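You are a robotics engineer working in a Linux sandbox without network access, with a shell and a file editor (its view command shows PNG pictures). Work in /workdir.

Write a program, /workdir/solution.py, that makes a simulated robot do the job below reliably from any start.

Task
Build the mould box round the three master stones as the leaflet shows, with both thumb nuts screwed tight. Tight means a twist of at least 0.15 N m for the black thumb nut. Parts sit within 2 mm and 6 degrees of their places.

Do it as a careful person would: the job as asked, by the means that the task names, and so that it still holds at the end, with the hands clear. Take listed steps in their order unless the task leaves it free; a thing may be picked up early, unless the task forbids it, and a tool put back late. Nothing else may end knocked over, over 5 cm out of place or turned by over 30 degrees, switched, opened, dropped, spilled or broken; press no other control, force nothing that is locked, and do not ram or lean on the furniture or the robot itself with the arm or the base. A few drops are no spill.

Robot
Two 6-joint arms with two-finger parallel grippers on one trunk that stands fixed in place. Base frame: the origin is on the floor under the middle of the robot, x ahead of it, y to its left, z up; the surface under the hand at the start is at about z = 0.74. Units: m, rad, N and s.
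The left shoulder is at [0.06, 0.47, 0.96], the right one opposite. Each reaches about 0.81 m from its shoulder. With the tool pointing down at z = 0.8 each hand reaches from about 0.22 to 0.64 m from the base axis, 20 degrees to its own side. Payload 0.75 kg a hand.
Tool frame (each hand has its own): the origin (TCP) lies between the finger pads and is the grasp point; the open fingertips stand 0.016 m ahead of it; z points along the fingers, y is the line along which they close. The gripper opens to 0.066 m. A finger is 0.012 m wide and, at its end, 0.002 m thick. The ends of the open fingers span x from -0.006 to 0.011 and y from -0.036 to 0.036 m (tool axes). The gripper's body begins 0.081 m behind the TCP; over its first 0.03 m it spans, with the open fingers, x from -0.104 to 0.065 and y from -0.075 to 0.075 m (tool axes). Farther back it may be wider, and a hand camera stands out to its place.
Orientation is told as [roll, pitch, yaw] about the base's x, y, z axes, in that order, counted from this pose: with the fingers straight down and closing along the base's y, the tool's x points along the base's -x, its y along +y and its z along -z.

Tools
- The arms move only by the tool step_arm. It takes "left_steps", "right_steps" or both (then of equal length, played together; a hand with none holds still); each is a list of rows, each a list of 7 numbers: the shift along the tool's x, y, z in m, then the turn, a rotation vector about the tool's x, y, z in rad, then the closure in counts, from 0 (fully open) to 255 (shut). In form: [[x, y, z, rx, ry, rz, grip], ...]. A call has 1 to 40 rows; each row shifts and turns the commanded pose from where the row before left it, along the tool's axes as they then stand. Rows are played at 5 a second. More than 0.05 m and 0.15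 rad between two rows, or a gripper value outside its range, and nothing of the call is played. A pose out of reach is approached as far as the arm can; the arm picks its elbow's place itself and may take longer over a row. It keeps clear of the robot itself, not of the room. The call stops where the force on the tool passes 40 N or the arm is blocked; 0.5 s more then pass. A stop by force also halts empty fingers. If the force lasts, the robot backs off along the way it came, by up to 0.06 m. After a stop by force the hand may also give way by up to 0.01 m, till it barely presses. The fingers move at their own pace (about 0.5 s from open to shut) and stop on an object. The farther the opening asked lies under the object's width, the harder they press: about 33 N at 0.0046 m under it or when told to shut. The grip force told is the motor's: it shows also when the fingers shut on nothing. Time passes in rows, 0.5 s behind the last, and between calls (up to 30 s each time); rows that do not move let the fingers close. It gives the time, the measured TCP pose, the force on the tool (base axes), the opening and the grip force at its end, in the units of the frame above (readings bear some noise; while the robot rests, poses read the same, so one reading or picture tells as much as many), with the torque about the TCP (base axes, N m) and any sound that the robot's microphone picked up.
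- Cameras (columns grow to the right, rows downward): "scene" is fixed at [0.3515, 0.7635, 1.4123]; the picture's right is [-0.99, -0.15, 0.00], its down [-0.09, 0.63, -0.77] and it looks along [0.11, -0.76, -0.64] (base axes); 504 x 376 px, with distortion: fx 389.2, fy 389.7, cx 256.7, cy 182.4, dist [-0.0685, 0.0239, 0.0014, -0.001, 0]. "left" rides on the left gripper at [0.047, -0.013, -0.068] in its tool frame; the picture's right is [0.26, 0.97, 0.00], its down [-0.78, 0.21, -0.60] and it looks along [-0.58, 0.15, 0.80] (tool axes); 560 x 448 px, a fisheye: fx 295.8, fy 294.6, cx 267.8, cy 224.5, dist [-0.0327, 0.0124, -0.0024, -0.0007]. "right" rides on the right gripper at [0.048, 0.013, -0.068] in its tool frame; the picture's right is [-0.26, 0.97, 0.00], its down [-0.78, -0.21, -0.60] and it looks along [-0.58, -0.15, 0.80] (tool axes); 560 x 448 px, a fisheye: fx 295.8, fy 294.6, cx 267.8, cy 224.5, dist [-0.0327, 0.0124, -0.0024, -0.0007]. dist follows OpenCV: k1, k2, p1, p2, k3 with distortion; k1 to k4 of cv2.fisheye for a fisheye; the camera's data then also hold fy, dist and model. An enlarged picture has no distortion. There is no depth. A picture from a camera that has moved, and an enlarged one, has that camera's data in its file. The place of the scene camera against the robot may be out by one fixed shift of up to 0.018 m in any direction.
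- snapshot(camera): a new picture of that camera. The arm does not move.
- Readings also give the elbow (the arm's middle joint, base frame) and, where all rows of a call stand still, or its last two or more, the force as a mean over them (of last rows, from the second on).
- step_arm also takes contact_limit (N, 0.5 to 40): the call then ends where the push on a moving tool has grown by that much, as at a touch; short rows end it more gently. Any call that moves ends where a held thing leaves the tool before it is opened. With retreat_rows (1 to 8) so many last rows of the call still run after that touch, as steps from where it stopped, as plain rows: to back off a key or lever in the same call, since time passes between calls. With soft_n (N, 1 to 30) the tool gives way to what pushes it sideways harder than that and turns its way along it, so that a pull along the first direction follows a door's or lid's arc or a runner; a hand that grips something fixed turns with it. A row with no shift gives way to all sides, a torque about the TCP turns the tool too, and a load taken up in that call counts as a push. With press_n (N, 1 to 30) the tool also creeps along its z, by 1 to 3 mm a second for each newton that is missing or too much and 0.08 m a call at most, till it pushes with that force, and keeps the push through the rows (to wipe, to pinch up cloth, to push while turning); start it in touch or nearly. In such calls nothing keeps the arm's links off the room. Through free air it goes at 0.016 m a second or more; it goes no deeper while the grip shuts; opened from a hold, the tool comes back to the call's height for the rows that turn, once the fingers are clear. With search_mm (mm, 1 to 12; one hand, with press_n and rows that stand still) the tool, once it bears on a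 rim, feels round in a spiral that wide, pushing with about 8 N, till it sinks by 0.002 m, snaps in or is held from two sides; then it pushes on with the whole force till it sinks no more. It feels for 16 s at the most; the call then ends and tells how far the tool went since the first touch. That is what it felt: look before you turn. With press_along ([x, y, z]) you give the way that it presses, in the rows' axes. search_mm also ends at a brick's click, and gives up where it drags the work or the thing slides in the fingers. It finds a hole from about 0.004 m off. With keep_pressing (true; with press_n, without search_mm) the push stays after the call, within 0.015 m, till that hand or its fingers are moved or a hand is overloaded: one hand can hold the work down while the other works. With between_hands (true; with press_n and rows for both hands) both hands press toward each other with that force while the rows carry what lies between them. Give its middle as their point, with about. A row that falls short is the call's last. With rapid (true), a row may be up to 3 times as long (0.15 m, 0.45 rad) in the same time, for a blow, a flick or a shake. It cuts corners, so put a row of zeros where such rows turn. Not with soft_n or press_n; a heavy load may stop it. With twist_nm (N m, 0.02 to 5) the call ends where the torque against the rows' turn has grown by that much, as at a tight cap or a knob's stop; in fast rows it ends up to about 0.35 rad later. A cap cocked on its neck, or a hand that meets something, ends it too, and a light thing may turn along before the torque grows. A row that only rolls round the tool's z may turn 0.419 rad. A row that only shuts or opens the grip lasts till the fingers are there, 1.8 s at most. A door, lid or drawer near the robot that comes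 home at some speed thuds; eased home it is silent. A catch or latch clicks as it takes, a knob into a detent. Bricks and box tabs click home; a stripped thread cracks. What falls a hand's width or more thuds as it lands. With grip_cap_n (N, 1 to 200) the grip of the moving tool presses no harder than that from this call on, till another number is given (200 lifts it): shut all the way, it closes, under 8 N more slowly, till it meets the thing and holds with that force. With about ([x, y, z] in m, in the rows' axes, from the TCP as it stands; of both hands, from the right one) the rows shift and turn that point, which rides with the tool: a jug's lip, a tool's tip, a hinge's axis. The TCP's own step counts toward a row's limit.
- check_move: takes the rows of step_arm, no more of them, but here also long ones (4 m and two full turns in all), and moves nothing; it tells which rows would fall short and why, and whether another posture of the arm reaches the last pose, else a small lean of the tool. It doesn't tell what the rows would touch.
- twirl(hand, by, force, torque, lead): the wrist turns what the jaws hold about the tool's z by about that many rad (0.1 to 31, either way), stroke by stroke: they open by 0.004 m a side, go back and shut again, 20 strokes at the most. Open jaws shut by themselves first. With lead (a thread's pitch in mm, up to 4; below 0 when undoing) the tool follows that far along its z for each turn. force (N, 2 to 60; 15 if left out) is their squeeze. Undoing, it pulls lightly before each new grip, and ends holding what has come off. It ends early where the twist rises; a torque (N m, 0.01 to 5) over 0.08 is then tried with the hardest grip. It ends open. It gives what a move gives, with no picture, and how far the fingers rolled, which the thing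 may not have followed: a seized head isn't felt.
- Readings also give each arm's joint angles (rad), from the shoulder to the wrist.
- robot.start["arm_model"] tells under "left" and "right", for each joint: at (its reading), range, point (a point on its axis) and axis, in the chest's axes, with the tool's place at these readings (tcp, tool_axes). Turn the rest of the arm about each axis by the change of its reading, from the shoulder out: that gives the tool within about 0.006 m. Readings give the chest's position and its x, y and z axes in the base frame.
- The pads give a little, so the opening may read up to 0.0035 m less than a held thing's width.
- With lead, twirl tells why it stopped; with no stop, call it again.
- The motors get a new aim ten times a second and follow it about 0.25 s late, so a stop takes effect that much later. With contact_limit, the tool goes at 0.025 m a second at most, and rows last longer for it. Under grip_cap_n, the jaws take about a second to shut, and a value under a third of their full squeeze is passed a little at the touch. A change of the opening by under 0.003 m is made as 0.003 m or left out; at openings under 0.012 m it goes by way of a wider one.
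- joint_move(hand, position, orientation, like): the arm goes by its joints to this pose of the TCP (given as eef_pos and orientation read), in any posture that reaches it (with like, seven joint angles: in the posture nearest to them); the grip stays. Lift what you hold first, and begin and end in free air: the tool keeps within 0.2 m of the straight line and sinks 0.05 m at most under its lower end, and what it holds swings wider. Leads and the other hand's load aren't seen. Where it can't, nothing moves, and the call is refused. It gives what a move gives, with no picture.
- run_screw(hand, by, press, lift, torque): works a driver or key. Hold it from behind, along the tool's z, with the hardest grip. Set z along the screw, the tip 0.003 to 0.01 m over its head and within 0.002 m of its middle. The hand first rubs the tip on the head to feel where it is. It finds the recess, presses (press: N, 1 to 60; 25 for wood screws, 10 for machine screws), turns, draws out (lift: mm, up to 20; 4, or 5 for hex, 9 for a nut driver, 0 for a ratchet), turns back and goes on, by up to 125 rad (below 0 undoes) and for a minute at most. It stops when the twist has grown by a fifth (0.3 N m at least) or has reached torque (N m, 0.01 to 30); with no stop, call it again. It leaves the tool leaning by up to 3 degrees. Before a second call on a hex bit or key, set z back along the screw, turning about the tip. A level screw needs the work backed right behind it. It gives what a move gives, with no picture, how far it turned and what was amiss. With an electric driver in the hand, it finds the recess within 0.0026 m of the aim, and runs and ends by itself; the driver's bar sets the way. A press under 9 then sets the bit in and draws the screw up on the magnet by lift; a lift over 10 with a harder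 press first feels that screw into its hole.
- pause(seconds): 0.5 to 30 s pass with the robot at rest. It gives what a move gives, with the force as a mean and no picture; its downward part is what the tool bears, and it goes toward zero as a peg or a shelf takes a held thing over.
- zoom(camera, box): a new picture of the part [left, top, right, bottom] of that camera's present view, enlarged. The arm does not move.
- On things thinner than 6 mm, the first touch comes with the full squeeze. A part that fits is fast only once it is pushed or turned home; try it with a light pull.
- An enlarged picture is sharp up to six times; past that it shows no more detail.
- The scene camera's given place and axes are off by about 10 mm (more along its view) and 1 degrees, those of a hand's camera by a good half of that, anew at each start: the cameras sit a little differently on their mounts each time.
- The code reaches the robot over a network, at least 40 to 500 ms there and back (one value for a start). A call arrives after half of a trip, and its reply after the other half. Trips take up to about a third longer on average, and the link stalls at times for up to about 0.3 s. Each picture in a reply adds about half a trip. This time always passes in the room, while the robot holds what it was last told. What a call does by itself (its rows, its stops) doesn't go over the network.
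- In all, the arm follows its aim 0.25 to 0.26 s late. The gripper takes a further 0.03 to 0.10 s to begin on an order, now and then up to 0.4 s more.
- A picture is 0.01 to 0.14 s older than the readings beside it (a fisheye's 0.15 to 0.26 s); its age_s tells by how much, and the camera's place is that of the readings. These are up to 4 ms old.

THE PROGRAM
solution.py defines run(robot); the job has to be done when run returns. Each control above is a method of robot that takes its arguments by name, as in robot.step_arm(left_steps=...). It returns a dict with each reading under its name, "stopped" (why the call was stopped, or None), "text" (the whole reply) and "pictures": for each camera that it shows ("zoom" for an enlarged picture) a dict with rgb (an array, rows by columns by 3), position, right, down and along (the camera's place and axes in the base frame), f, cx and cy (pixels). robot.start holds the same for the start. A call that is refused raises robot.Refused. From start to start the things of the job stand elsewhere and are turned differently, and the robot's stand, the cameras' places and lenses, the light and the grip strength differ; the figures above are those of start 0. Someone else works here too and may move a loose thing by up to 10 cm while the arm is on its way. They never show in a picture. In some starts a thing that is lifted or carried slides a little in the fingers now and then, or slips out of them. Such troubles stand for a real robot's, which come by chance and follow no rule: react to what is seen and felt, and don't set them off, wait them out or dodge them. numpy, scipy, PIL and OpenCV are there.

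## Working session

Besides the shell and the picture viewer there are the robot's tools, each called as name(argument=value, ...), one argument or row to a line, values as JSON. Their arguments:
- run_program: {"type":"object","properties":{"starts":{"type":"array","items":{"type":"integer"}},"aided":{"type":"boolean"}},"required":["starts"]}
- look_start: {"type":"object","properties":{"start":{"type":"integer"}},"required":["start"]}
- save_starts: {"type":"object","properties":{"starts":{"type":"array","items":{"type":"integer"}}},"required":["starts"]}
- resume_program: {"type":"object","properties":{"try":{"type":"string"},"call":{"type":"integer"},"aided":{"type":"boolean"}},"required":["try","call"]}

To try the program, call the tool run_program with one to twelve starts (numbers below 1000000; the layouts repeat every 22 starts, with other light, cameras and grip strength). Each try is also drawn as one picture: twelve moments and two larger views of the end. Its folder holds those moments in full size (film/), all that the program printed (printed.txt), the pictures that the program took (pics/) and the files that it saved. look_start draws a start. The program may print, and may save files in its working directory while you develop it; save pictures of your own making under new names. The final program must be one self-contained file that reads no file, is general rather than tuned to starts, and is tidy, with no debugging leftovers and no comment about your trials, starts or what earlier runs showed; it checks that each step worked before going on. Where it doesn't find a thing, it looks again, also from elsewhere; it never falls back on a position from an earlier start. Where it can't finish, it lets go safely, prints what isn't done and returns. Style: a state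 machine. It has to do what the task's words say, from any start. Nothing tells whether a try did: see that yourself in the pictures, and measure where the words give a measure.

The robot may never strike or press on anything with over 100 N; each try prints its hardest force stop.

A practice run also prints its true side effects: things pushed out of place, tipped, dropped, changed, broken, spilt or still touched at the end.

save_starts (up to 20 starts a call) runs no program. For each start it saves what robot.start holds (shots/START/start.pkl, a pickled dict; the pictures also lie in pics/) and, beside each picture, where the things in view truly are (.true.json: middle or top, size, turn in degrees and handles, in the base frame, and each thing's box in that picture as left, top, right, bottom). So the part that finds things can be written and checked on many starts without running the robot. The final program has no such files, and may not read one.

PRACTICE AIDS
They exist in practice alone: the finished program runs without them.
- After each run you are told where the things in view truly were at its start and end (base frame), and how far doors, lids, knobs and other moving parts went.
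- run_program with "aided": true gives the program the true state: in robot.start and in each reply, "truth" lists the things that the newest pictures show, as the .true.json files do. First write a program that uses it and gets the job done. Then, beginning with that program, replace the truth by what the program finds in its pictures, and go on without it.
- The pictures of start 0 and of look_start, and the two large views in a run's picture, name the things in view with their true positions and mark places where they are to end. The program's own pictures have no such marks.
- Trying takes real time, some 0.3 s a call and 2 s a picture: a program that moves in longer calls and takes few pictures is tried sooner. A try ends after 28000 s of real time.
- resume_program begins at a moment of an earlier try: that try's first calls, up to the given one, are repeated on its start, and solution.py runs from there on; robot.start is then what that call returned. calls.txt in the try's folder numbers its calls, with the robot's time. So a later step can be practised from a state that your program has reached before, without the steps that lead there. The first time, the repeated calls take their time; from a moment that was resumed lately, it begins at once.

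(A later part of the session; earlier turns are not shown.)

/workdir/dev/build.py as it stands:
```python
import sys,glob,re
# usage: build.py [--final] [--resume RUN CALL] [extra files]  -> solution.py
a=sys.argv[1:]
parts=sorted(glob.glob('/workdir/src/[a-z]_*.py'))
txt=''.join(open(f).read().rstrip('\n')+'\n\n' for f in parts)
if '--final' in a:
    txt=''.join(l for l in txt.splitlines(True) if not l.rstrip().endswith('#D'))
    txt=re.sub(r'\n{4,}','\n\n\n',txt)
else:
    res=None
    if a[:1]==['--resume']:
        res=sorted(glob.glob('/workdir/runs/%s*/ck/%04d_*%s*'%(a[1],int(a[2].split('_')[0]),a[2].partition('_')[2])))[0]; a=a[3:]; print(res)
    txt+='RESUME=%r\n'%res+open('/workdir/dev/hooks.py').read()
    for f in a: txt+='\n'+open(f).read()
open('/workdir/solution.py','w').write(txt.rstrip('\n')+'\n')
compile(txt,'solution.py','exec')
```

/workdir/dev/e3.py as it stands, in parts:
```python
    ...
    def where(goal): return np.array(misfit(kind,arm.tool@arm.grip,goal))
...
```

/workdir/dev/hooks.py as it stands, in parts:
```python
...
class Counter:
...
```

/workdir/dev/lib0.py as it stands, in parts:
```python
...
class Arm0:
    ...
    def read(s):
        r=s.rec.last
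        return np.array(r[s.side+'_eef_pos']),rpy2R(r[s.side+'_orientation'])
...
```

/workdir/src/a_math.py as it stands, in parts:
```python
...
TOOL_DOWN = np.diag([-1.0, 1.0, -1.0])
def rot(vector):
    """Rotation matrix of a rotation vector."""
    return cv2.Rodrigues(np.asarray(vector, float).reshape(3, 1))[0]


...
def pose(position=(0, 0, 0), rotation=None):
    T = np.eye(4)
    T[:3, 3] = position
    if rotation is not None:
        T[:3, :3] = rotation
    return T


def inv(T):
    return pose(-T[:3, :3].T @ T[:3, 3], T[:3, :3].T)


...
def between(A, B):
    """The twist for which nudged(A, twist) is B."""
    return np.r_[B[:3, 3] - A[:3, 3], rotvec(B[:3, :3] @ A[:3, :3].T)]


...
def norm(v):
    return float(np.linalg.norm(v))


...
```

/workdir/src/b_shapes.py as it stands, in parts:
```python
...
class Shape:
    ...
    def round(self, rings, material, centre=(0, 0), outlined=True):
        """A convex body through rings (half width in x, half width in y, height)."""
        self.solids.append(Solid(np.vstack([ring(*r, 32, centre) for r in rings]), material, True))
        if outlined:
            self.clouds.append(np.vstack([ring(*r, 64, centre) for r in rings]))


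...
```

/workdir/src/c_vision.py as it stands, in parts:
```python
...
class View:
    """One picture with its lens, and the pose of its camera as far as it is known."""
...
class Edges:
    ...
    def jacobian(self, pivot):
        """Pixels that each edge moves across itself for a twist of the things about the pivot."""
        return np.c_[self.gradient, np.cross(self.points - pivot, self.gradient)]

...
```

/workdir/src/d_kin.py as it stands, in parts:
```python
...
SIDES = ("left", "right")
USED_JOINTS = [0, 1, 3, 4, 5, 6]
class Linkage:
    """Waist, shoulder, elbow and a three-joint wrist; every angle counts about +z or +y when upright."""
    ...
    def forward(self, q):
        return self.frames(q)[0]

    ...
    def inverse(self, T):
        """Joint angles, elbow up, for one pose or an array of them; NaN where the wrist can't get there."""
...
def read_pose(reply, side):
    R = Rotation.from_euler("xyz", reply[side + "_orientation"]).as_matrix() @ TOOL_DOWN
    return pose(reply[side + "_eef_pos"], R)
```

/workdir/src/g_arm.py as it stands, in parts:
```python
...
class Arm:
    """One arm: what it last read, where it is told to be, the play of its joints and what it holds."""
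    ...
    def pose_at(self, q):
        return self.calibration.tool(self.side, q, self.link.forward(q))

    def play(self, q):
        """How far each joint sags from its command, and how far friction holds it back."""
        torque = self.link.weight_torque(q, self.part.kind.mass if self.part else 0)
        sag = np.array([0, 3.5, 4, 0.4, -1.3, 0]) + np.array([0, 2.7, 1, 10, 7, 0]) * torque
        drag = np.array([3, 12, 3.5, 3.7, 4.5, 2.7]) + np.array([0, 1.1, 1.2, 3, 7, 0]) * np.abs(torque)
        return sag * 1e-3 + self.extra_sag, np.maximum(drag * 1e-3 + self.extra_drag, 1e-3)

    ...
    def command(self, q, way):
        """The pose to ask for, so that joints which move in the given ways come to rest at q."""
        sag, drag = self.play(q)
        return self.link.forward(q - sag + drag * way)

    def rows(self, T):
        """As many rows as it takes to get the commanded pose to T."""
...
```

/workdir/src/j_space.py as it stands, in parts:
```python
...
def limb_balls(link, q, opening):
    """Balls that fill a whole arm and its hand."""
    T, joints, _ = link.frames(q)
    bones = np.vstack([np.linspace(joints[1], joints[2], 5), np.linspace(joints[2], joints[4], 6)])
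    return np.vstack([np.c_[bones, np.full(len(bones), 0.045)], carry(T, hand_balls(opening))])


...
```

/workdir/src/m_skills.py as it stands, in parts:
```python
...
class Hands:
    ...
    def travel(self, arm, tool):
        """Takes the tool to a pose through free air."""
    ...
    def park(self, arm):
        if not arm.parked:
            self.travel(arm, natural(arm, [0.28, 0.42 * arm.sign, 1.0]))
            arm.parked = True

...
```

```bash
cd /workdir; cat > dev/cq.py <<'E'
exec(open('/workdir/dev/load.py').read())
# cq.py RUN side from to : commanded minus measured joints (mrad)
d=glob.glob('/workdir/runs/%s*'%sys.argv[1])[0]; side=sys.argv[2]; a,b=map(int,sys.argv[3:5])
st=pickle.load(open('/workdir/shots/0/start.pkl','rb')); L=Linkage(st,side); aim=None
f=open(d+'/replies.pkl','rb'); last=None
while True:
    try: c,n,kw,r=pickle.load(f)
    except EOFError: break
    if n=='joint_move' and kw['hand']==side: aim=pose(kw['position'],Rotation.from_euler('xyz',kw['orientation']).as_matrix()@TOOL_DOWN)
    elif n=='step_arm' and side+'_steps' in kw:
        for row in kw[side+'_steps']: aim=aim@pose(row[:3],rot(row[3:6]))
    else: continue
    T=read_pose(r,side); q=L.inverse(T)
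    extra=[l for l in r['text'].splitlines() if not l.startswith(('left','right','chest','t:'))]
    if a<=c<=b or extra and len(sys.argv)>5: print(c,'%.0f'%r['t'],np.round((L.inverse(aim)-q)*1e3,1),'dq',np.round((q-last)*1e3,1)[:3] if last is not None else '',np.round(T[:3,3]*1e3,1),r[side+'_force'],r[side+'_ft_torque'],' '.join(extra)[:150])
    last=q
E
python dev/cq.py 019_start4 left 39 52 x | cut -c1-250;  python dev/cq.py 019_start4 left 298 310 | cut -c1-200
```

```text
39 99 [  0.8 -32.2  -3.6 -11.1 -10.6   9.9] dq [ 3.1 37.5  8.9] [522.1  36.7 818.7] [-7.9, 6.4, -1.1] [-0.03, 0.14, -0.07] 
40 100 [  1.  -34.   -1.8  -3.8  -0.4   1.3] dq [ 1.1 -0.8 -1.9] [525.9  35.5 821.1] [11.1, -6.4, -3.2] [-0.01, 0.14, -0.06] 
41 102 [  0.6 -35.8  -5.7  -5.3   0.3   2.7] dq [0.9 0.  4.1] [525.2  36.9 819.3] [-0.9, -0.4, -3.1] [-0.07, -0.14, 0.22] 
42 104 [  0.3 -36.2  -8.   -4.3   0.2  -0.1] dq [ 0.4 -1.1  1.5] [524.9  37.2 819.5] [0.6, -0.4, -5.0] [-0.01, -0.19, 0.18] 
43 106 [  0.9 -27.1   7.8 -11.4  -6.9  12.5] dq [ -0.6   1.3 -16.5] [528.4  34.7 824.4] [-17.6, 11.2, 0.1] [-0.13, -0.21, 0.27] 
44 109 [  1.4 -30.2  -1.1 -12.   -6.3  12.3] dq [-0.5  4.6  8.9] [525.8  36.2 818.3] [-12.3, 7.5, -1.6] [-0.16, -0.21, 0.27] 
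45 113 [  1.4 -22.  -12.4  -2.    1.3   6.7] dq [-3.2 -0.8  1.9] [525.1  37.7 815.7] [2.0, -1.2, 0.2] [0.16, 0.08, -0.04] 
46 117 [  2.1 -33.6  -6.    1.3   1.8  -3.8] dq [-0.7  7.7 -6.5] [524.4  37.2 813. ] [-1.5, 0.3, -3.0] [-0.12, -0.21, 0.28] 
47 119 [  1.9 -28.2  -1.4  -8.7  -3.1   6.3] dq [ 0.2  0.1 -4.4] [525.7  37.3 813.9] [-14.1, 8.8, -1.4] [-0.09, -0.24, 0.25] 
50 121 [  1.1 -28.1   3.1 -16.3 -12.6  15.1] dq [ -0.1  -1.4 -14. ] [526.8  36.5 818.4] [-5.1, 2.8, -0.2] [0.11, 0.21, -0.22] 
51 123 [  0.9 -29.4   5.4 -14.2  -8.   11.8] dq [ 0.2  1.3 -2.2] [528.1  36.  818.7] [-3.5, 0.8, -1.2] [-0.04, -0.17, 0.18] 
52 125 [ -1.  -27.2   0.2 -11.9  -7.1   4.8] dq [  0.5 -75.6 -19.6] [527.4  36.8 865.9] [-11.5, 7.3, -1.4] [0.09, -0.02, -0.05] 
299 832 [  2.3 -62.3  42.8  -3.7 -25.6   9.2] dq [-354.9  508.7 -862. ] [411.7   4.9 830.6] [6.9, -7.7, -2.9] [0.07, 0.16, -0.05] 
302 835 [  2.1 -48.1  38.1  -4.  -23.4   3.3] dq [-1.8 -0.2  6.5] [413.1   5.5 828.6] [2.6, -4.3, -1.0] [0.06, 0.11, -0.04] 
303 836 [  3.1 -50.   34.4   1.8 -27.4   1.4] dq [-1.6 -0.1  5.9] [410.3   5.3 827. ] [-3.3, 4.2, -3.5] [-0.08, -0.03, 0.02] 
304 838 [ -2.6 -46.   20.1  -2.8 -16.7   5.3] dq [ 5.8 -5.2 14.4] [413.1   9.1 825.6] [-2.7, 4.3, -4.4] [-0.09, -0.08, 0.01] 
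305 840 [  1.6 -45.7  13.6   3.   -9.   -2.2] dq [-5.1 -0.3  6.5] [409.8   6.8 824.1] [-7.8, 6.0, -3.6] [-0.14, -0.02, 0.02] 
306 842 [ -0.2 -39.   24.7   1.1 -24.8  -1.5] dq [ 1.7  2.3 -6. ] [411.4   7.1 824.5] [-11.9, 14.2, -2.3] [-0.18, -0.28, 0.0] 
307 845 [ -0.8 -44.8  23.5  -3.8 -19.2   7.7] dq [0.6 7.6 1.3] [412.2   8.2 819.7] [5.0, -5.6, -3.9] [-0.28, -0.19, 0.04] 
308 849 [  1.9 -38.9  20.2  -0.7 -18.7   4.4] dq [ 1.  -7.  27.2] [410.7   5.3 816.9] [-12.4, 13.5, -3.0] [-0.27, -0.2, 0.07] 
309 853 [  3.3 -49.6  29.1   1.3 -14.9   7.5] dq [ -1.4   8.2 -11.6] [410.6   3.6 815.7] [3.5, -4.8, -2.4] [-0.2, -0.17, 0.02] 
```

```bash
cd /workdir; cat > dev/cq2.py <<'E'
exec(open('/workdir/dev/load.py').read())
d=glob.glob('/workdir/runs/%s*'%sys.argv[1])[0]; side=sys.argv[2]; a,b=map(int,sys.argv[3:5])
st=pickle.load(open('/workdir/shots/0/start.pkl','rb')); L=Linkage(st,side); aim=None
f=open(d+'/replies.pkl','rb'); q0=None; np.set_printoptions(precision=1)
mount=inv(read_pose(st,side))@View(st['pictures'][side]).told
while True:
    try: c,n,kw,r=pickle.load(f)
    except EOFError: break
    cs=[]
    if n=='joint_move' and kw['hand']==side: aim=pose(kw['position'],Rotation.from_euler('xyz',kw['orientation']).as_matrix()@TOOL_DOWN)
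    elif n=='step_arm' and side+'_steps' in kw:
        for row in kw[side+'_steps']: aim=aim@pose(row[:3],rot(row[3:6])); cs.append(aim)
    elif n=='snapshot' and a<=c<=b and kw['camera']==side:
        print(c,'pic',np.array(r['pictures'][side]['position'])*1e3); continue
    else: continue
    if a<=c<=b:
        T=read_pose(r,side); q=L.inverse(T); raw=np.array(r[side+'_joint angles'])[USED_JOINTS]*L.signs
        if q0 is None: q0=q
        for A in cs[-int(sys.argv[5]):]: print('   cmd',(L.inverse(A)-q0)*1e3,A[:3,3]*1e3)
        print(c,'ik',(q-q0)*1e3,'raw',(raw-q0)*1e3,T[:3,3]*1e3,'cam',(T@mount)[:3,3]*1e3)
E
python dev/cq2.py 019_start4 left 42 43 9; python dev/cq2.py 019_start4 left 46 51 6
```

```text
   cmd [  1.4 -51.5 -13.3  -0.1  -0.1  -4.7] [533.7  32.6 856.7]
   cmd [  2.3 -62.6 -17.6   2.9   5.   -7.4] [535.   32.2 864.9]
   cmd [  2.3 -62.6 -17.6   2.9   5.   -7.4] [535.   32.2 864.9]
   cmd [  0.3 -36.2  -8.   -4.3   0.2  -0.1] [530.6  33.2 845.5]
42 ik [0. 0. 0. 0. 0. 0.] raw [-0.7 -1.8  0.9 -0.4 -0.1  1.5] [524.9  37.2 819.5] cam [511.9 118.6 838.4]
   cmd [  0.5 -40.6 -13.4 -10.   -5.6   7.3] [533.2  31.6 851. ]
   cmd [  0.7 -42.9 -19.  -11.5  -7.2   9. ] [535.   30.6 854.8]
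   cmd [  0.3   1.3  -5.5 -18.2 -13.   17.6] [528.4  34.4 822.7]
   cmd [  0.3 -25.8  -8.7 -10.6  -7.8   9.7] [531.1  33.  840. ]
   cmd [  0.3 -25.8  -8.7 -10.6  -7.8   9.7] [531.1  33.  840. ]
   cmd [  0.3 -25.8  -8.7 -10.6  -7.8   9.7] [531.1  33.  840. ]
43 ik [ -0.6   1.3 -16.5   0.8  -0.9  -2.8] raw [ -0.7   2.2 -18.1   2.6  -0.1  -3.5] [528.4  34.7 824.4] cam [515.  116.3 842.5]
   cmd [  1.1  -2.  -25.2  11.8   8.7 -18.2] [529.4  35.4 821.7]
   cmd [  4.    1.4 -32.3  13.3  12.8 -19.1] [531.   36.2 821.8]
   cmd [  6.7 -54.1  -9.5  -2.9  13.5   0. ] [532.5  35.1 850.4]
   cmd [ -0.5 -60.7   4.1  -6.3  -3.4   4.1] [530.3  32.5 850.5]
   cmd [ -0.5 -60.7   4.1  -6.3  -3.4   4.1] [530.3  32.5 850.5]
   cmd [  2.1 -33.6  -6.    1.3   1.8  -3.8] [530.1  35.  836.1]
46 ik [0. 0. 0. 0. 0. 0.] raw [ 0.3 -0.6  1.1  2.5 -0.8 -0.2] [524.4  37.2 813. ] cam [511.5 118.2 833.6]
   cmd [  2.3 -48.2 -12.5   0.2  -6.1  -1.6] [534.6  33.  848. ]
   cmd [  4.7 -52.6 -14.9   5.   -8.6  -3.1] [537.2  34.  851.3]
   cmd [ 2.1 -1.  -5.8 -5.  -5.8  6.3] [527.8  36.5 816.2]
   cmd [  2.1 -28.1  -5.8  -2.7  -3.6   2.5] [530.5  34.8 833.1]
   cmd [  2.1 -28.1  -5.8  -2.7  -3.6   2.5] [530.5  34.8 833.1]
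   cmd [  2.1 -28.1  -5.8  -2.7  -3.6   2.5] [530.5  34.8 833.1]
47 ik [ 0.2  0.1 -4.4  5.9 -0.5 -3.8] raw [ 0.3 -0.6 -5.9  9.5  1.2 -5.2] [525.7  37.3 813.9] cam [512.7 118.3 834.6]
48 pic [512.5 117.3 835.5]
   cmd [  1.2 -29.4 -15.3  -0.5  -0.8  -1.9] [531.8  33.3 837. ]
50 ik [  0.1  -1.3 -18.4  15.9  11.9 -17. ] raw [  0.3  -0.6 -21.9  17.5  15.2 -17.2] [526.8  36.5 818.4] cam [513.9 117.5 839.2]
   cmd [  1.2 -29.4 -15.3  -0.5  -0.8  -1.9] [531.8  33.3 837. ]
   cmd [  1.2 -29.4 -15.3  -0.5  -0.8  -1.9] [531.8  33.3 837. ]
51 ik [  0.3  -0.  -20.7  13.7   7.2 -13.7] raw [  0.3  -0.6 -21.9  16.5   8.2 -16.2] [528.1  36.  818.7] cam [515.  117.  839.2]
```

```bash
cd /workdir; cat > dev/cq3.py <<'E'
exec(open('/workdir/dev/load.py').read())
st=pickle.load(open('/workdir/shots/0/start.pkl','rb')); np.set_printoptions(precision=2)
def calls(d):
    f=open(d+'/replies.pkl','rb')
    while True:
        try: yield pickle.load(f)
        except EOFError: return
if __name__=='__main__':
  for d in sorted(glob.glob('/workdir/runs/01[789]*')):
    for side in SIDES:
        L=Linkage(st,side); aim=None; D=[]; last=None
        for c,n,kw,r in calls(d):
            if n=='joint_move' and kw['hand']==side: aim=pose(kw['position'],Rotation.from_euler('xyz',kw['orientation']).as_matrix()@TOOL_DOWN); last=None
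            elif n=='step_arm' and side+'_steps' in kw:
                for row in kw[side+'_steps']: aim=aim@pose(row[:3],rot(row[3:6]))
                T=read_pose(r,side); q=L.inverse(T); lag=L.inverse(aim)-q
                if last is not None and np.abs(q-last[0]).max()<.15 and len(kw[side+'_steps'])>3 and T[2,3]>.77:
                    J=L.jacobian(q); dl=(lag-last[1])*1e3; ax=J[3:,2]
                    D.append([dl[1],dl[2],(J[3:,3:]@dl[3:])@ax])
                last=q,lag
        D=np.array(D)
        if len(D)>15: print(d[-10:],side,len(D),'std sh/el/wr',D.std(0),'corr sh-el %.2f sh-wr %.2f el-wr %.2f'%tuple(np.corrcoef(D.T)[[0,0,1],[1,2,2]]))
E
python dev/cq3.py
```

```text
017_start0 right 70 std sh/el/wr [3.74 4.41 5.6 ] corr sh-el -0.02 sh-wr -0.00 el-wr -0.77
017_start1 left 58 std sh/el/wr [4.68 2.99 3.95] corr sh-el -0.28 sh-wr 0.20 el-wr -0.55
017_start2 right 33 std sh/el/wr [28.78 12.29 16.41] corr sh-el -0.87 sh-wr -0.89 el-wr 0.62
017_start7 left 95 std sh/el/wr [3.95 3.78 4.48] corr sh-el -0.04 sh-wr -0.11 el-wr -0.58
017_start7 right 55 std sh/el/wr [3.52 4.98 3.94] corr sh-el -0.40 sh-wr 0.05 el-wr -0.43
018_start0 right 80 std sh/el/wr [5.18 6.14 4.14] corr sh-el 0.20 sh-wr -0.32 el-wr -0.53
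018_start1 left 77 std sh/el/wr [6.46 4.52 5.05] corr sh-el 0.11 sh-wr -0.27 el-wr -0.49
018_start2 right 79 std sh/el/wr [5.97 7.34 6.18] corr sh-el -0.03 sh-wr -0.15 el-wr -0.65
018_start4 left 105 std sh/el/wr [5.09 9.3  5.77] corr sh-el -0.16 sh-wr 0.12 el-wr -0.52
018_start7 left 96 std sh/el/wr [4.53 8.29 5.15] corr sh-el -0.13 sh-wr 0.14 el-wr -0.38
018_start9 left 93 std sh/el/wr [4.73 5.88 4.62] corr sh-el -0.07 sh-wr -0.08 el-wr -0.35
019_start0 left 64 std sh/el/wr [3.2  6.06 4.9 ] corr sh-el -0.24 sh-wr -0.08 el-wr -0.60
019_start0 right 44 std sh/el/wr [4.46 8.51 6.62] corr sh-el -0.45 sh-wr 0.28 el-wr -0.82
019_start4 left 95 std sh/el/wr [ 6.47 12.1   7.51] corr sh-el -0.63 sh-wr 0.39 el-wr -0.78
019_start9 right 71 std sh/el/wr [5.14 6.65 6.98] corr sh-el -0.42 sh-wr 0.07 el-wr -0.70
```

```bash
cd /workdir; cat > dev/e5.py <<'E'
def experiment(job,state):
    rig,hands=job.rig,job.hands; arm=rig.arms[0]; L=arm.link; rng=np.random.default_rng(0)
    hands.park(rig.arms[1]); q0=np.array([-0.58,0.72,1.04,-0.76,0.91,1.37]); hands.travel(arm,arm.pose_at(q0))
    c0=L.inverse(arm.aim); rec=[]
    def go(c,tag):
        rig.play(arm,arm.rows(L.forward(c))); rec.append((tag,c-c0,arm.q-q0))
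    for j in (2,4,5,1):
        e=np.eye(6)[j]; go(c0-.06*e,'pre'); go(c0,'j%d'%j)
        for k in range(1,9): go(c0+.002*k*e,'j%d'%j)
    for k in range(4): go(c0+.016*e,'still')
    c=c0.copy()
    for k in range(120):
        c=c0+.7*(c-c0)+rng.normal(0,1,6)*np.array([4,16,8,6,6,5])*1e-3; go(c,'rand')
    pickle.dump(rec,open('rec.pkl','wb'))
E
python dev/build.py dev/e5.py; python - <<'E'
import pickle,collections,re
o=pickle.load(open('/workdir/runs/019_start2/probe.pkl','rb'))
c=collections.Counter(re.sub(r'[-\d.]+','N',r)[:330] for *_,r in o)
for k,v in c.most_common(7): print(v,k)
E
```

```text
603 every row is in reach
47 left hand would fall short: row N (row N: the arm would meet the robot's body; short by N m and N rad; no clear posture reaches the last pose from here; it does with the tool turned by [N, N, N] rad about the base axes)
33 right hand would fall short: row N (row N: the arm would meet the robot's body; short by N m and N rad; no clear posture reaches the last pose from here; it does with the tool turned by [N, N, N] rad about the base axes)
12 left hand would fall short: row N (row N: the arm would meet the robot's body; short by N m and N rad; no clear posture reaches the last pose from here)
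5 right hand would fall short: row N (row N: the arm would meet the robot's body; short by N m and N rad; no clear posture reaches the last pose from here)
```

run_program(
  starts=[4,0],
)

```text
start 4: the program ran to its end; ended at 190 s after 168 calls; force stops 0; side effects: none; picture: runs/020_start4/film.png
truly, at the start (base frame, m): oval master stone middle [0.49, -0.388, 0.758], turned -89.0 degrees; orange sprue cone middle [0.581, 0.096, 0.768], turned 63.0 degrees; round master stone middle [0.337, -0.215, 0.758], turned 164.0 degrees; orange sprue cone middle [0.486, 0.303, 0.768], turned -4.0 degrees; small master stone middle [0.29, 0.109, 0.758], turned -86.0 degrees; orange sprue cone middle [0.331, 0.366, 0.768], turned 65.0 degrees; long white wall middle [0.443, 0.214, 0.774], turned 0.0 degrees; long white wall middle [0.443, 0.259, 0.774], turned 0.0 degrees; teal cross wall middle [0.503, -0.196, 0.771], turned 0.0 degrees; teal cross wall middle [0.503, -0.243, 0.771], turned 0.0 degrees; teal cross wall middle [0.503, -0.29, 0.771], turned 0.0 degrees; teal cross wall middle [0.503, -0.337, 0.771], turned 0.0 degrees; black thumb nut middle [0.579, 0.382, 0.757], turned 52.0 degrees; black thumb nut middle [0.431, 0.404, 0.757], turned -155.0 degrees; mould box base middle [0.463, 0.009, 0.785], turned -90.0 degrees; casting work board middle [0.443, 0.009, 0.754], turned -90.0 degrees
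truly, at the end (base frame, m): oval master stone middle [0.49, -0.388, 0.758], turned -89.0 degrees; orange sprue cone middle [0.581, 0.096, 0.768], turned 63.0 degrees; round master stone middle [0.337, -0.215, 0.758], turned 164.0 degrees; orange sprue cone middle [0.486, 0.303, 0.768], turned -4.0 degrees; small master stone middle [0.29, 0.109, 0.758], turned -86.0 degrees; orange sprue cone middle [0.331, 0.366, 0.768], turned 65.0 degrees; long white wall middle [0.443, 0.214, 0.774], turned 0.0 degrees; long white wall middle [0.443, 0.259, 0.774], turned 0.0 degrees; teal cross wall middle [0.503, -0.196, 0.771], turned 0.0 degrees; teal cross wall middle [0.503, -0.243, 0.771], turned 0.0 degrees; teal cross wall middle [0.503, -0.29, 0.771], turned 0.0 degrees; teal cross wall middle [0.503, -0.337, 0.771], turned 0.0 degrees; black thumb nut middle [0.579, 0.382, 0.757], turned 52.0 degrees; black thumb nut middle [0.431, 0.404, 0.757], turned -155.0 degrees; mould box base middle [0.463, 0.009, 0.785], turned -90.0 degrees; casting work board middle [0.443, 0.009, 0.754], turned -90.0 degrees
calls 168 t 189.7 real 84 seated 0 setbacks 0

start 0: the program ran to its end; ended at 138 s after 168 calls; force stops 0; side effects: none; picture: runs/020_start0/film.png
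truly, at the start (base frame, m): oval master stone middle [0.383, -0.349, 0.758], turned -93.0 degrees; orange sprue cone middle [0.37, 0.305, 0.768], turned 78.0 degrees; round master stone middle [0.361, -0.165, 0.758], turned -24.0 degrees; orange sprue cone middle [0.434, 0.355, 0.768], turned -52.0 degrees; small master stone middle [0.37, -0.01, 0.758], turned -32.0 degrees; orange sprue cone middle [0.464, 0.299, 0.768], turned -119.0 degrees; long white wall middle [0.493, 0.214, 0.774], turned 0.0 degrees; long white wall middle [0.493, 0.259, 0.774], turned 0.0 degrees; teal cross wall middle [0.553, -0.196, 0.771], turned 0.0 degrees; teal cross wall middle [0.553, -0.243, 0.771], turned 0.0 degrees; teal cross wall middle [0.553, -0.29, 0.771], turned 0.0 degrees; teal cross wall middle [0.553, -0.337, 0.771], turned 0.0 degrees; black thumb nut middle [0.619, 0.303, 0.757], turned 88.0 degrees; black thumb nut middle [0.626, 0.415, 0.755], turned -162.0 degrees; mould box base middle [0.513, 0.009, 0.785], turned -90.0 degrees; casting work board middle [0.493, 0.009, 0.754], turned -90.0 degrees
truly, at the end (base frame, m): oval master stone middle [0.383, -0.349, 0.758], turned -93.0 degrees; orange sprue cone middle [0.37, 0.305, 0.768], turned 78.0 degrees; round master stone middle [0.361, -0.165, 0.758], turned -24.0 degrees; orange sprue cone middle [0.434, 0.355, 0.768], turned -52.0 degrees; small master stone middle [0.37, -0.01, 0.758], turned -32.0 degrees; orange sprue cone middle [0.464, 0.299, 0.768], turned -119.0 degrees; long white wall middle [0.493, 0.214, 0.774], turned 0.0 degrees; long white wall middle [0.493, 0.259, 0.774], turned 0.0 degrees; teal cross wall middle [0.553, -0.196, 0.771], turned 0.0 degrees; teal cross wall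 middle [0.553, -0.243, 0.771], turned 0.0 degrees; teal cross wall middle [0.553, -0.29, 0.771], turned 0.0 degrees; teal cross wall middle [0.553, -0.337, 0.771], turned 0.0 degrees; black thumb nut middle [0.619, 0.303, 0.757], turned 88.0 degrees; black thumb nut middle [0.626, 0.415, 0.755], turned -162.0 degrees; mould box base middle [0.513, 0.009, 0.785], turned -90.0 degrees; casting work board middle [0.493, 0.009, 0.754], turned -90.0 degrees
calls 168 t 138.2 real 63 seated 0 setbacks 0
```

```bash
cd /workdir; python - <<'E'
import pickle,numpy as np
np.set_printoptions(precision=1,suppress=True,linewidth=200)
r=pickle.load(open('/workdir/runs/020_start4/rec.pkl','rb'))
for tag,c,q in r[:44]:
    if tag!='pre': print(tag,'%.0f'%(c.max()*1e3),q*1e3)
E
```

```text
j2 0 [ 1.2 -4.5 -1.9 -1.6 -1.9  5. ]
j2 2 [ 1.5 -4.1 -1.4  0.1 -0.6  4.4]
j2 4 [ 1.5 -4.1 -1.4  0.1 -0.6  4.4]
j2 6 [ 1.5 -2.1 -0.5 -1.2  1.4  7. ]
j2 8 [ 1.5 -4.1 11.2 -3.4 -2.2  9.3]
j2 10 [ 1.8 -3.6 10.2 -6.3  1.3  9.9]
j2 12 [ 1.5 -3.9 11.3 -2.9 -0.6  5.1]
j2 14 [ 1.7 -2.5  9.5 -0.7  1.   4.7]
j2 16 [ 1.9 -2.6 10.1 -1.   0.7  5.3]
j4 0 [ 2.  -2.2  8.5  0.  -2.3  6.1]
j4 2 [ 1.8 -3.1  9.2  0.2 -2.2  5.8]
j4 4 [ 1.8 -3.3  8.8  0.5 -1.8  5.3]
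j4 6 [ 2.1 -3.1  6.1 -4.5  5.4  6.4]
j4 8 [ 1.9 -4.3  3.7 -0.7  8.2  4.4]
j4 10 [ 2.  -4.   2.9 -0.5  8.7  4. ]
j4 12 [ 2.  -4.   2.9 -0.5  8.7  4. ]
j4 14 [ 1.9 -3.5  2.5  5.  15.  -1.7]
j4 16 [ 1.8 -4.9  4.4  4.3 13.  -2.6]
j5 0 [ 2.1 -3.8 -4.6  0.7 11.4 -3.2]
j5 2 [ 2.1 -4.4 -3.7  0.1 10.1 -0. ]
j5 4 [ 2.1 -4.2 -4.7  0.5 10.3 -0. ]
j5 6 [ 2.2 -3.9 -5.5  0.7 10.7 -0.4]
j5 8 [ 1.5 -4.7 -4.8  1.  10.4 -1. ]
j5 10 [ 1.3 -5.2 -4.3  6.8  8.7 -0.2]
j5 12 [ 1.7 -3.9 -6.8  7.   9.2  0.6]
j5 14 [ 1.7 -4.2 -6.5  6.1  8.6  4.5]
j5 16 [ 1.6 -4.3 -5.8  5.   7.6  8.9]
j1 0 [  2.7 -20.6 -10.1   4.4   5.7  -2.7]
j1 2 [  2.8 -16.   -8.5  -2.5   7.4   3.1]
j1 4 [  3.5 -13.3 -11.5  -3.5  10.8   4.6]
j1 6 [  3.2 -14.6  -6.8   0.2   6.5   0.7]
j1 8 [  3.2 -14.3  -5.6   0.2   4.1   0.3]
j1 10 [  2.8 -13.4  -6.5   0.8   1.7  -0.4]
j1 12 [  2.2 -12.   -3.3  -1.3  -3.2   3.6]
j1 14 [  1.5 -12.3   0.6  -2.2  -7.6   4.4]
j1 16 [ 1.5 -5.2 -2.1  0.  -1.2 -0.3]
still 16 [ 1.5 -4.9 -1.5 -0.4 -1.8  0.4]
still 16 [ 1.4 -3.5 -2.9 -0.9  0.1  0.6]
still 16 [ 0.9 -4.6  0.  -1.  -2.9  0. ]
still 16 [ 1.2 -4.1 -0.9  1.3 -1.1 -1. ]
```

```bash
cd /workdir; cat > dev/cq4.py <<'E'
__name__='x'; exec(open('/workdir/dev/cq3.py').read()); np.set_printoptions(precision=1)
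d='/workdir/runs/'+sys.argv[1]; side='left'; L=Linkage(st,side); aim=None; a,b=map(int,sys.argv[2:4]); T0=None
for c,n,kw,r in calls(d):
    if n=='joint_move' and kw['hand']==side: aim=pose(kw['position'],Rotation.from_euler('xyz',kw['orientation']).as_matrix()@TOOL_DOWN)
    elif n=='step_arm' and side+'_steps' in kw:
        for row in kw[side+'_steps']: aim=aim@pose(row[:3],rot(row[3:6]))
        T=read_pose(r,side); raw=np.array(r[side+'_joint angles'])[USED_JOINTS]*L.signs
        if a<=c<=b:
            if T0 is None: T0,A0,q0,raw0=T,aim,L.inverse(T),raw
            print(c,'%.1f'%r['t'],'cmd',between(A0,aim)[:3]*1e3,'meas',between(T0,T)*1e3,'ik',(L.inverse(T)-q0)*1e3,'raw',(raw-raw0)*1e3,r['left_force'])
E
python dev/cq4.py 020_start4 36 48 | cut -c1-230; python dev/cq4.py 020_start0 36 48 | cut -c1-230
```

```text
36 47.8 cmd [0. 0. 0.] meas [0. 0. 0. 0. 0. 0.] ik [0. 0. 0. 0. 0. 0.] raw [0. 0. 0. 0. 0. 0.] [-10.2, 6.2, 1.2]
37 48.9 cmd [ 0.  -0.  -1.3] meas [-0.8 -0.5 -2.9 -1.1  5.7 -3.8] ik [ 0.1  4.6  1.6 -6.9  1.7  5.8] raw [ 0.  5.  0. -5.  5.  6.] [4.6, -4.0, 5.5]
38 50.0 cmd [ 0.  -0.  -2.6] meas [-0.7 -0.5 -3.5 -0.9  7.1 -6.3] ik [ 0.8  7.2 -1.4 -7.9  5.1  7.4] raw [ 0.  5.  1. -7.  3.  7.] [4.8, -2.7, 4.6]
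39 51.1 cmd [ 0.1 -0.  -3.8] meas [-0.6  0.1 -4.7  2.3  8.  -1.7] ik [ 0.5  6.   3.3 -4.2  0.8  3.5] raw [ 0.  5.  3. -1.  1.  2.] [-0.5, 0.9, 3.8]
40 52.2 cmd [ 0.1 -0.1 -5.1] meas [-0.3  0.2 -5.2  2.3  8.   0.3] ik [ 0.6  6.3  4.5 -4.2 -1.5  3. ] raw [ 0.  5.  3. -1.  0.  2.] [4.3, -1.9, 5.1]
41 53.2 cmd [ 0.1 -0.1 -6.4] meas [ 0.1 -0.1 -5.4  2.1  6.6  1.7] ik [ 0.1  7.2  3.6 -3.6 -3.9  2.4] raw [ 0.  7.  5. -1. -4.  2.] [2.1, 0.5, 5.5]
42 54.2 cmd [ 0.1 -0.1 -7.7] meas [ 0.2 -0.4 -7.   1.8  5.3  2.2] ik [-0.5  8.6  6.7 -5.7 -8.9  6.4] raw [ 0.  9.  7. -3. -7.  4.] [2.8, -1.6, 6.0]
43 55.3 cmd [ 0.1 -0.1 -8.9] meas [ 0.1 -0.5 -8.   1.8  5.3  4.2] ik [ -1.1   8.3  10.7  -6.6 -13.3   7.2] raw [ -1.   9.   8.  -3. -11.   4.] [2.4, -1.1, 5.4]
44 56.4 cmd [  0.1  -0.1 -10.2] meas [ -0.6  -0.4 -12.1   7.4  15.6   2.6] ik [-1.2 15.4  8.  -4.4 -6.9  2.4] raw [-1. 16.  8. -3. -6.  2.] [-5.0, 2.4, 2.2]
45 57.4 cmd [  0.1  -0.1 -10.2] meas [ -0.6  -0.4 -12.4   7.4  15.6   2.6] ik [-1.2 15.6  8.6 -4.8 -7.4  3.1] raw [-1. 16.  8. -3. -6.  2.] [-5.6, 2.7, 2.3]
46 58.5 cmd [  0.1  -0.1 -10.2] meas [ -0.8  -0.6 -12.8   7.6  17.    1.2] ik [-1.3 17.1  7.2 -5.3 -5.5  3.4] raw [-1. 16.  8. -3. -6.  2.] [-4.8, 3.2, 2.6]
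47 59.5 cmd [  0.1  -0.1 -10.2] meas [ -0.9  -0.6 -13.1   7.6  17.    3.2] ik [-1.7 16.  10.1 -5.4 -8.6  2.8] raw [-1. 16.  8. -3. -6.  2.] [-5.5, 2.8, 2.2]
48 60.6 cmd [  0.1  -0.1 -10.2] meas [ -0.9  -0.3 -13.4   9.7  17.4   2.5] ik [-1.5 16.5  9.2 -3.1 -6.8  1.7] raw [-1. 16.  8. -3. -6.  2.] [-5.6, 2.6, 1.9]
36 36.2 cmd [0. 0. 0.] meas [0. 0. 0. 0. 0. 0.] ik [0. 0. 0. 0. 0. 0.] raw [0. 0. 0. 0. 0. 0.] [-17.2, 10.3, -2.2]
37 37.0 cmd [ 0.  -0.  -1.3] meas [ 0.   0.2 -1.8  2.2  1.1 -0.5] ik [ 0.1  2.   1.3  0.5 -0.6  1.3] raw [0. 3. 0. 0. 0. 2.] [-10.2, 6.3, 0.7]
38 37.8 cmd [ 0.  -0.  -2.6] meas [-0.2  0.1 -2.5  1.  -0.2 -2. ] ik [ 0.1  2.   4.4 -3.  -3.   7. ] raw [ 0.  3.  1. -4. -1.  9.] [5.8, -3.9, 4.8]
39 38.5 cmd [ 0.1 -0.  -3.8] meas [ 0.   0.1 -3.8  3.2  0.9 -3.5] ik [ 0.3  5.3  1.6 -1.5 -0.9  6.9] raw [ 0.  5.  3. -2. -1.  7.] [-14.3, 9.1, -1.0]
40 39.3 cmd [ 0.1 -0.1 -5.1] meas [ 0.   0.1 -4.   6.1  0.4 -2.5] ik [-0.6  5.4  0.7  3.3 -1.   3. ] raw [ 0.  5.  1.  0. -1.  7.] [-0.6, 0.1, 3.2]
41 40.2 cmd [ 0.1 -0.1 -6.4] meas [-0.7  0.2 -6.9  8.4  8.5 -2.2] ik [-0.6  8.9  2.4  2.1  1.1  0.7] raw [ 0. 10.  3. -2.  2.  4.] [-17.7, 10.5, -1.2]
42 41.0 cmd [ 0.1 -0.1 -7.7] meas [-0.4  0.1 -8.3  8.8 11.9 -1.8] ik [-0.1 12.8 -0.6  1.7  2.8 -0.9] raw [ 0. 14.  0.  0.  4.  2.] [-13.3, 8.8, -0.2]
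43 41.8 cmd [ 0.1 -0.1 -8.9] meas [-0.6  0.2 -8.9  8.8 11.9 -1.8] ik [-0.2 12.4  2.3  0.4  1.1  1.2] raw [ 0. 14.  0. -2.  4.  2.] [-9.4, 6.3, 1.2]
44 42.5 cmd [  0.1  -0.1 -10.2] meas [-0.6  0.1 -9.   8.6  9.8 -4.6] ik [-0.  13.   1.9 -0.8  1.5  5.5] raw [ 0. 14.  0. -2.  4.  6.] [1.3, -1.0, 4.8]
45 43.3 cmd [  0.1  -0.1 -10.2] meas [-0.6  0.2 -9.3  8.7 10.5 -5.3] ik [ 0.3 13.7  1.5 -1.4  2.5  6.3] raw [ 0. 15.  0. -2.  4.  7.] [0.0, 1.0, 3.7]
46 44.0 cmd [  0.1  -0.1 -10.2] meas [-0.5  0.2 -9.4  8.8 11.2 -5.1] ik [ 0.5 14.3  0.6 -1.2  3.1  5.4] raw [ 0. 15.  0. -2.  4.  7.] [-1.1, -0.3, 3.6]
47 44.8 cmd [  0.1  -0.1 -10.2] meas [-0.5  0.2 -9.6  8.8 11.2 -5.1] ik [ 0.5 14.5  1.  -1.5  2.7  5.9] raw [ 0. 15.  0. -2.  4.  7.] [-1.2, 0.9, 2.8]
48 45.6 cmd [  0.1  -0.1 -10.2] meas [-0.5  0.3 -9.8  8.9 11.9 -5.8] ik [ 0.8 15.1  0.4 -1.9  3.9  6.4] raw [ 0. 15.  0. -2.  4.  7.] [-1.5, 0.2, 3.3]
```

```bash
cd /workdir; cat > dev/cq5.py <<'E'
__name__='x'; exec(open('/workdir/dev/cq3.py').read()); np.set_printoptions(precision=1)
d='/workdir/runs/'+sys.argv[1]; side=sys.argv[2]; L=Linkage(st,side); aim=None; rows=0; out=[]
from types import SimpleNamespace as NS
A=Arm.__new__(Arm); A.link=L; A.part=None; A.extra_sag=A.extra_drag=np.zeros(6)
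for c,n,kw,r in calls(d):
    if n=='joint_move' and kw['hand']==side: aim=pose(kw['position'],Rotation.from_euler('xyz',kw['orientation']).as_matrix()@TOOL_DOWN)
    elif n=='step_arm' and side+'_steps' in kw:
        for row in kw[side+'_steps']: aim=aim@pose(row[:3],rot(row[3:6])); rows+=1
        T=read_pose(r,side)
        if 8<len(kw[side+'_steps'])<40: out.append((c,rows,between(A.command(L.inverse(T),0),aim)*1e3))
for o in out[::int(sys.argv[3])]: print(*o)
E
python dev/cq5.py 019_start4 left 5
```

```text
4 10 [-0.5 -0.6 -0.7 -4.4 -0.6 -1.6]
14 83 [-0.2 -0.5  0.1  0.1 -4.8 -2.9]
46 253 [ 1.   1.4  2.2  1.8 -2.2  2.4]
70 408 [ 0.3  0.3  0.6 -3.8  0.3 -0.8]
84 526 [-0.3  1.3 -1.2 -3.8  1.4 -4.6]
98 622 [-1.4  0.  -6.2 -1.3  2.7 -2.9]
108 702 [ 0.5 -0.8 -1.5 -0.2 -3.2 -0.4]
118 799 [-1.   0.4 -3.4 -3.8  2.3  0.8]
128 894 [-0.3  2.7 -4.4  1.1 -3.2 -3.2]
138 1003 [-0.   2.3 -0.1 -8.2  0.6  1.2]
162 1133 [-1.5  1.4 -4.2  1.2  9.5  0.8]
188 1243 [-0.5  0.3 -1.4 -0.4 -6.8  0.9]
198 1342 [ 0.3  0.9 -3.1 -2.1 -6.7 -0.6]
208 1430 [-1.6 -0.1 -2.1  1.2 -1.3 -7.9]
218 1509 [-1.5  3.7 -2.4 -0.5  0.   0.2]
228 1586 [-1.4  2.7 -1.2 -3.1 -7.8  2.2]
238 1683 [-3.4  2.6 -2.7  3.3  0.5 -4.3]
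292 1783 [-0.8  1.  -0.5 -0.2 -6.4  2.2]
317 1927 [-3.1  2.5 -0.6  0.3 -0.2 -3.4]
329 2023 [ 0.3  2.6  0.7 -2.6 -2.3  2.5]
348 2138 [-0.9  2.5 -2.  -6.6 -1.3  3.1]
367 2252 [-2.8  4.1 -0.5 -4.   0.2 -2.5]
379 2348 [-2.1  2.3 -1.  -1.3 -1.9  1.5]
398 2463 [-1.7  3.9 -1.1 -4.   3.3 -1.5]
```

```bash
cd /workdir; cat > dev/b1.py <<'E'
exec(open('/workdir/dev/load.py').read())
from scipy.optimize import differential_evolution as de
st=pickle.load(open('/workdir/shots/2/start.pkl','rb')); Ls={s:Linkage(st,s) for s in SIDES}
o=pickle.load(open('/workdir/runs/019_start2/probe.pkl','rb'))
y=np.array(['body' in r for *_,r in o]); B=np.array([limb_balls(Ls[s],q,.066) for s,q,T,r in o])[:,5:]
def gap(p,B=B):
    x1,y1,r,zt=p; d=np.stack([B[...,0]-x1,np.abs(B[...,1])-y1],-1); g=np.linalg.norm(np.maximum(d,0),axis=-1)+np.minimum(d.max(-1),0)-r
    return (np.hypot(np.maximum(g,0),np.maximum(B[...,2]-zt,0))+np.minimum(g,0)*(B[...,2]<zt)-B[...,3]).min(1)
def loss(p): g=gap(p); return np.log1p(np.exp(np.where(y,1,-1)*g/.004)).sum()
r=de(loss,[(-.1,.25),(0,.3),(0,.3),(.7,1.5)],seed=0,maxiter=40,popsize=10); print(r.x,r.fun); g=gap(r.x)
print(np.sort(g[y])[::-1][:10]*1e3,np.sort(g[~y])[:20]*1e3)
E
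python dev/b1.py; grep joint_move runs/019_start4/calls.txt | head; sed -n 1,4p runs/019_start4/calls.txt
```

```text
[-0.1    0.3    0.277  0.836] 41.55149600045149
[18.143  4.896  3.186  3.151  2.841  2.824  2.     1.824  0.895  0.65 ] [-6.398 -5.578 -5.14  -3.493 -2.485 -1.625 -0.884 -0.595 -0.044  1.242  2.141  2.37   2.398  3.374  3.702  3.832  4.075  4.812  4.841  5.144]
1 1.0 s joint_move
3 7.0 s joint_move
1 1.0 s joint_move
2 5.8 s step_arm
3 7.0 s joint_move
4 9.9 s step_arm
```

```bash
cd /workdir; cat >> dev/b1.py <<'E'
H=B[:,6:]
def gap2(p,B=H):
    x1,y1,zt,r=p; d=np.stack([B[...,0]-x1,np.abs(B[...,1])-y1,B[...,2]-zt],-1); return (np.linalg.norm(np.maximum(d,0),axis=-1)+np.minimum(d.max(-1),0)-r-B[...,3]).min(1)
def loss(p): g=gap2(p); return np.log1p(np.exp(np.where(y,1,-1)*g/.004)).sum()
r=de(loss,[(0,.25),(0,.6),(.6,1.),(0,.1)],seed=0,maxiter=40,popsize=10); print(r.x,r.fun); g=gap2(r.x)
print(np.sort(g[y])[::-1][:10]*1e3,np.sort(g[~y])[:20]*1e3)
for i in np.flatnonzero(y)[np.argsort(-g[y])[:3]]: print(o[i][0],o[i][2][:3,3],o[i][1],o[i][3][60:130])
P=np.array([T[:3,3] for _,_,T,_ in o]); print(P[y].min(0),P[y].max(0))
E
sed -i 's/^r=de(loss,\[(-.1.*$/g=gap([-.1,.3,.277,.836])/' dev/b1.py; python dev/b1.py | tail -7
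```

```text
[17.84   4.382  2.709  2.637  2.575  2.385  1.558  1.494  0.629  0.152] [-6.665 -5.844 -5.563 -3.85  -2.751 -2.089 -1.375 -1.056 -0.511  0.802  1.702  1.874  2.024  3.042  3.24   3.318  3.604  4.545  4.575  4.63 ]
[0.171 0.574 0.833 0.005] 36.08832902183663
[5.152 4.085 3.43  3.047 2.671 2.105 1.101 0.552 0.291 0.236] [-6.193 -5.372 -4.192 -2.813 -2.697 -2.279 -1.886 -1.457 -1.06   0.889  3.098  3.18   3.262  4.074  4.231  4.644  4.947  5.017  5.047  5.441]
left [0.245 0.152 0.765] [-1.083  0.546  1.872  0.093  0.917 -2.832]  the robot's body; short by 0.003 m and 0.017 rad; no clear posture re
left [ 0.229 -0.025  0.765] [-1.028  0.728  1.726 -1.274  0.62   2.027]  the robot's body; short by 0.004 m and 0.017 rad; no clear posture re
left [ 0.244 -0.13   0.765] [-1.237  1.086  0.787 -0.133  1.033  0.503]  the robot's body; short by 0.005 m and 0.0 rad; no clear posture reac
[ 0.221 -0.302  0.765] [0.32  0.439 0.8  ]
```

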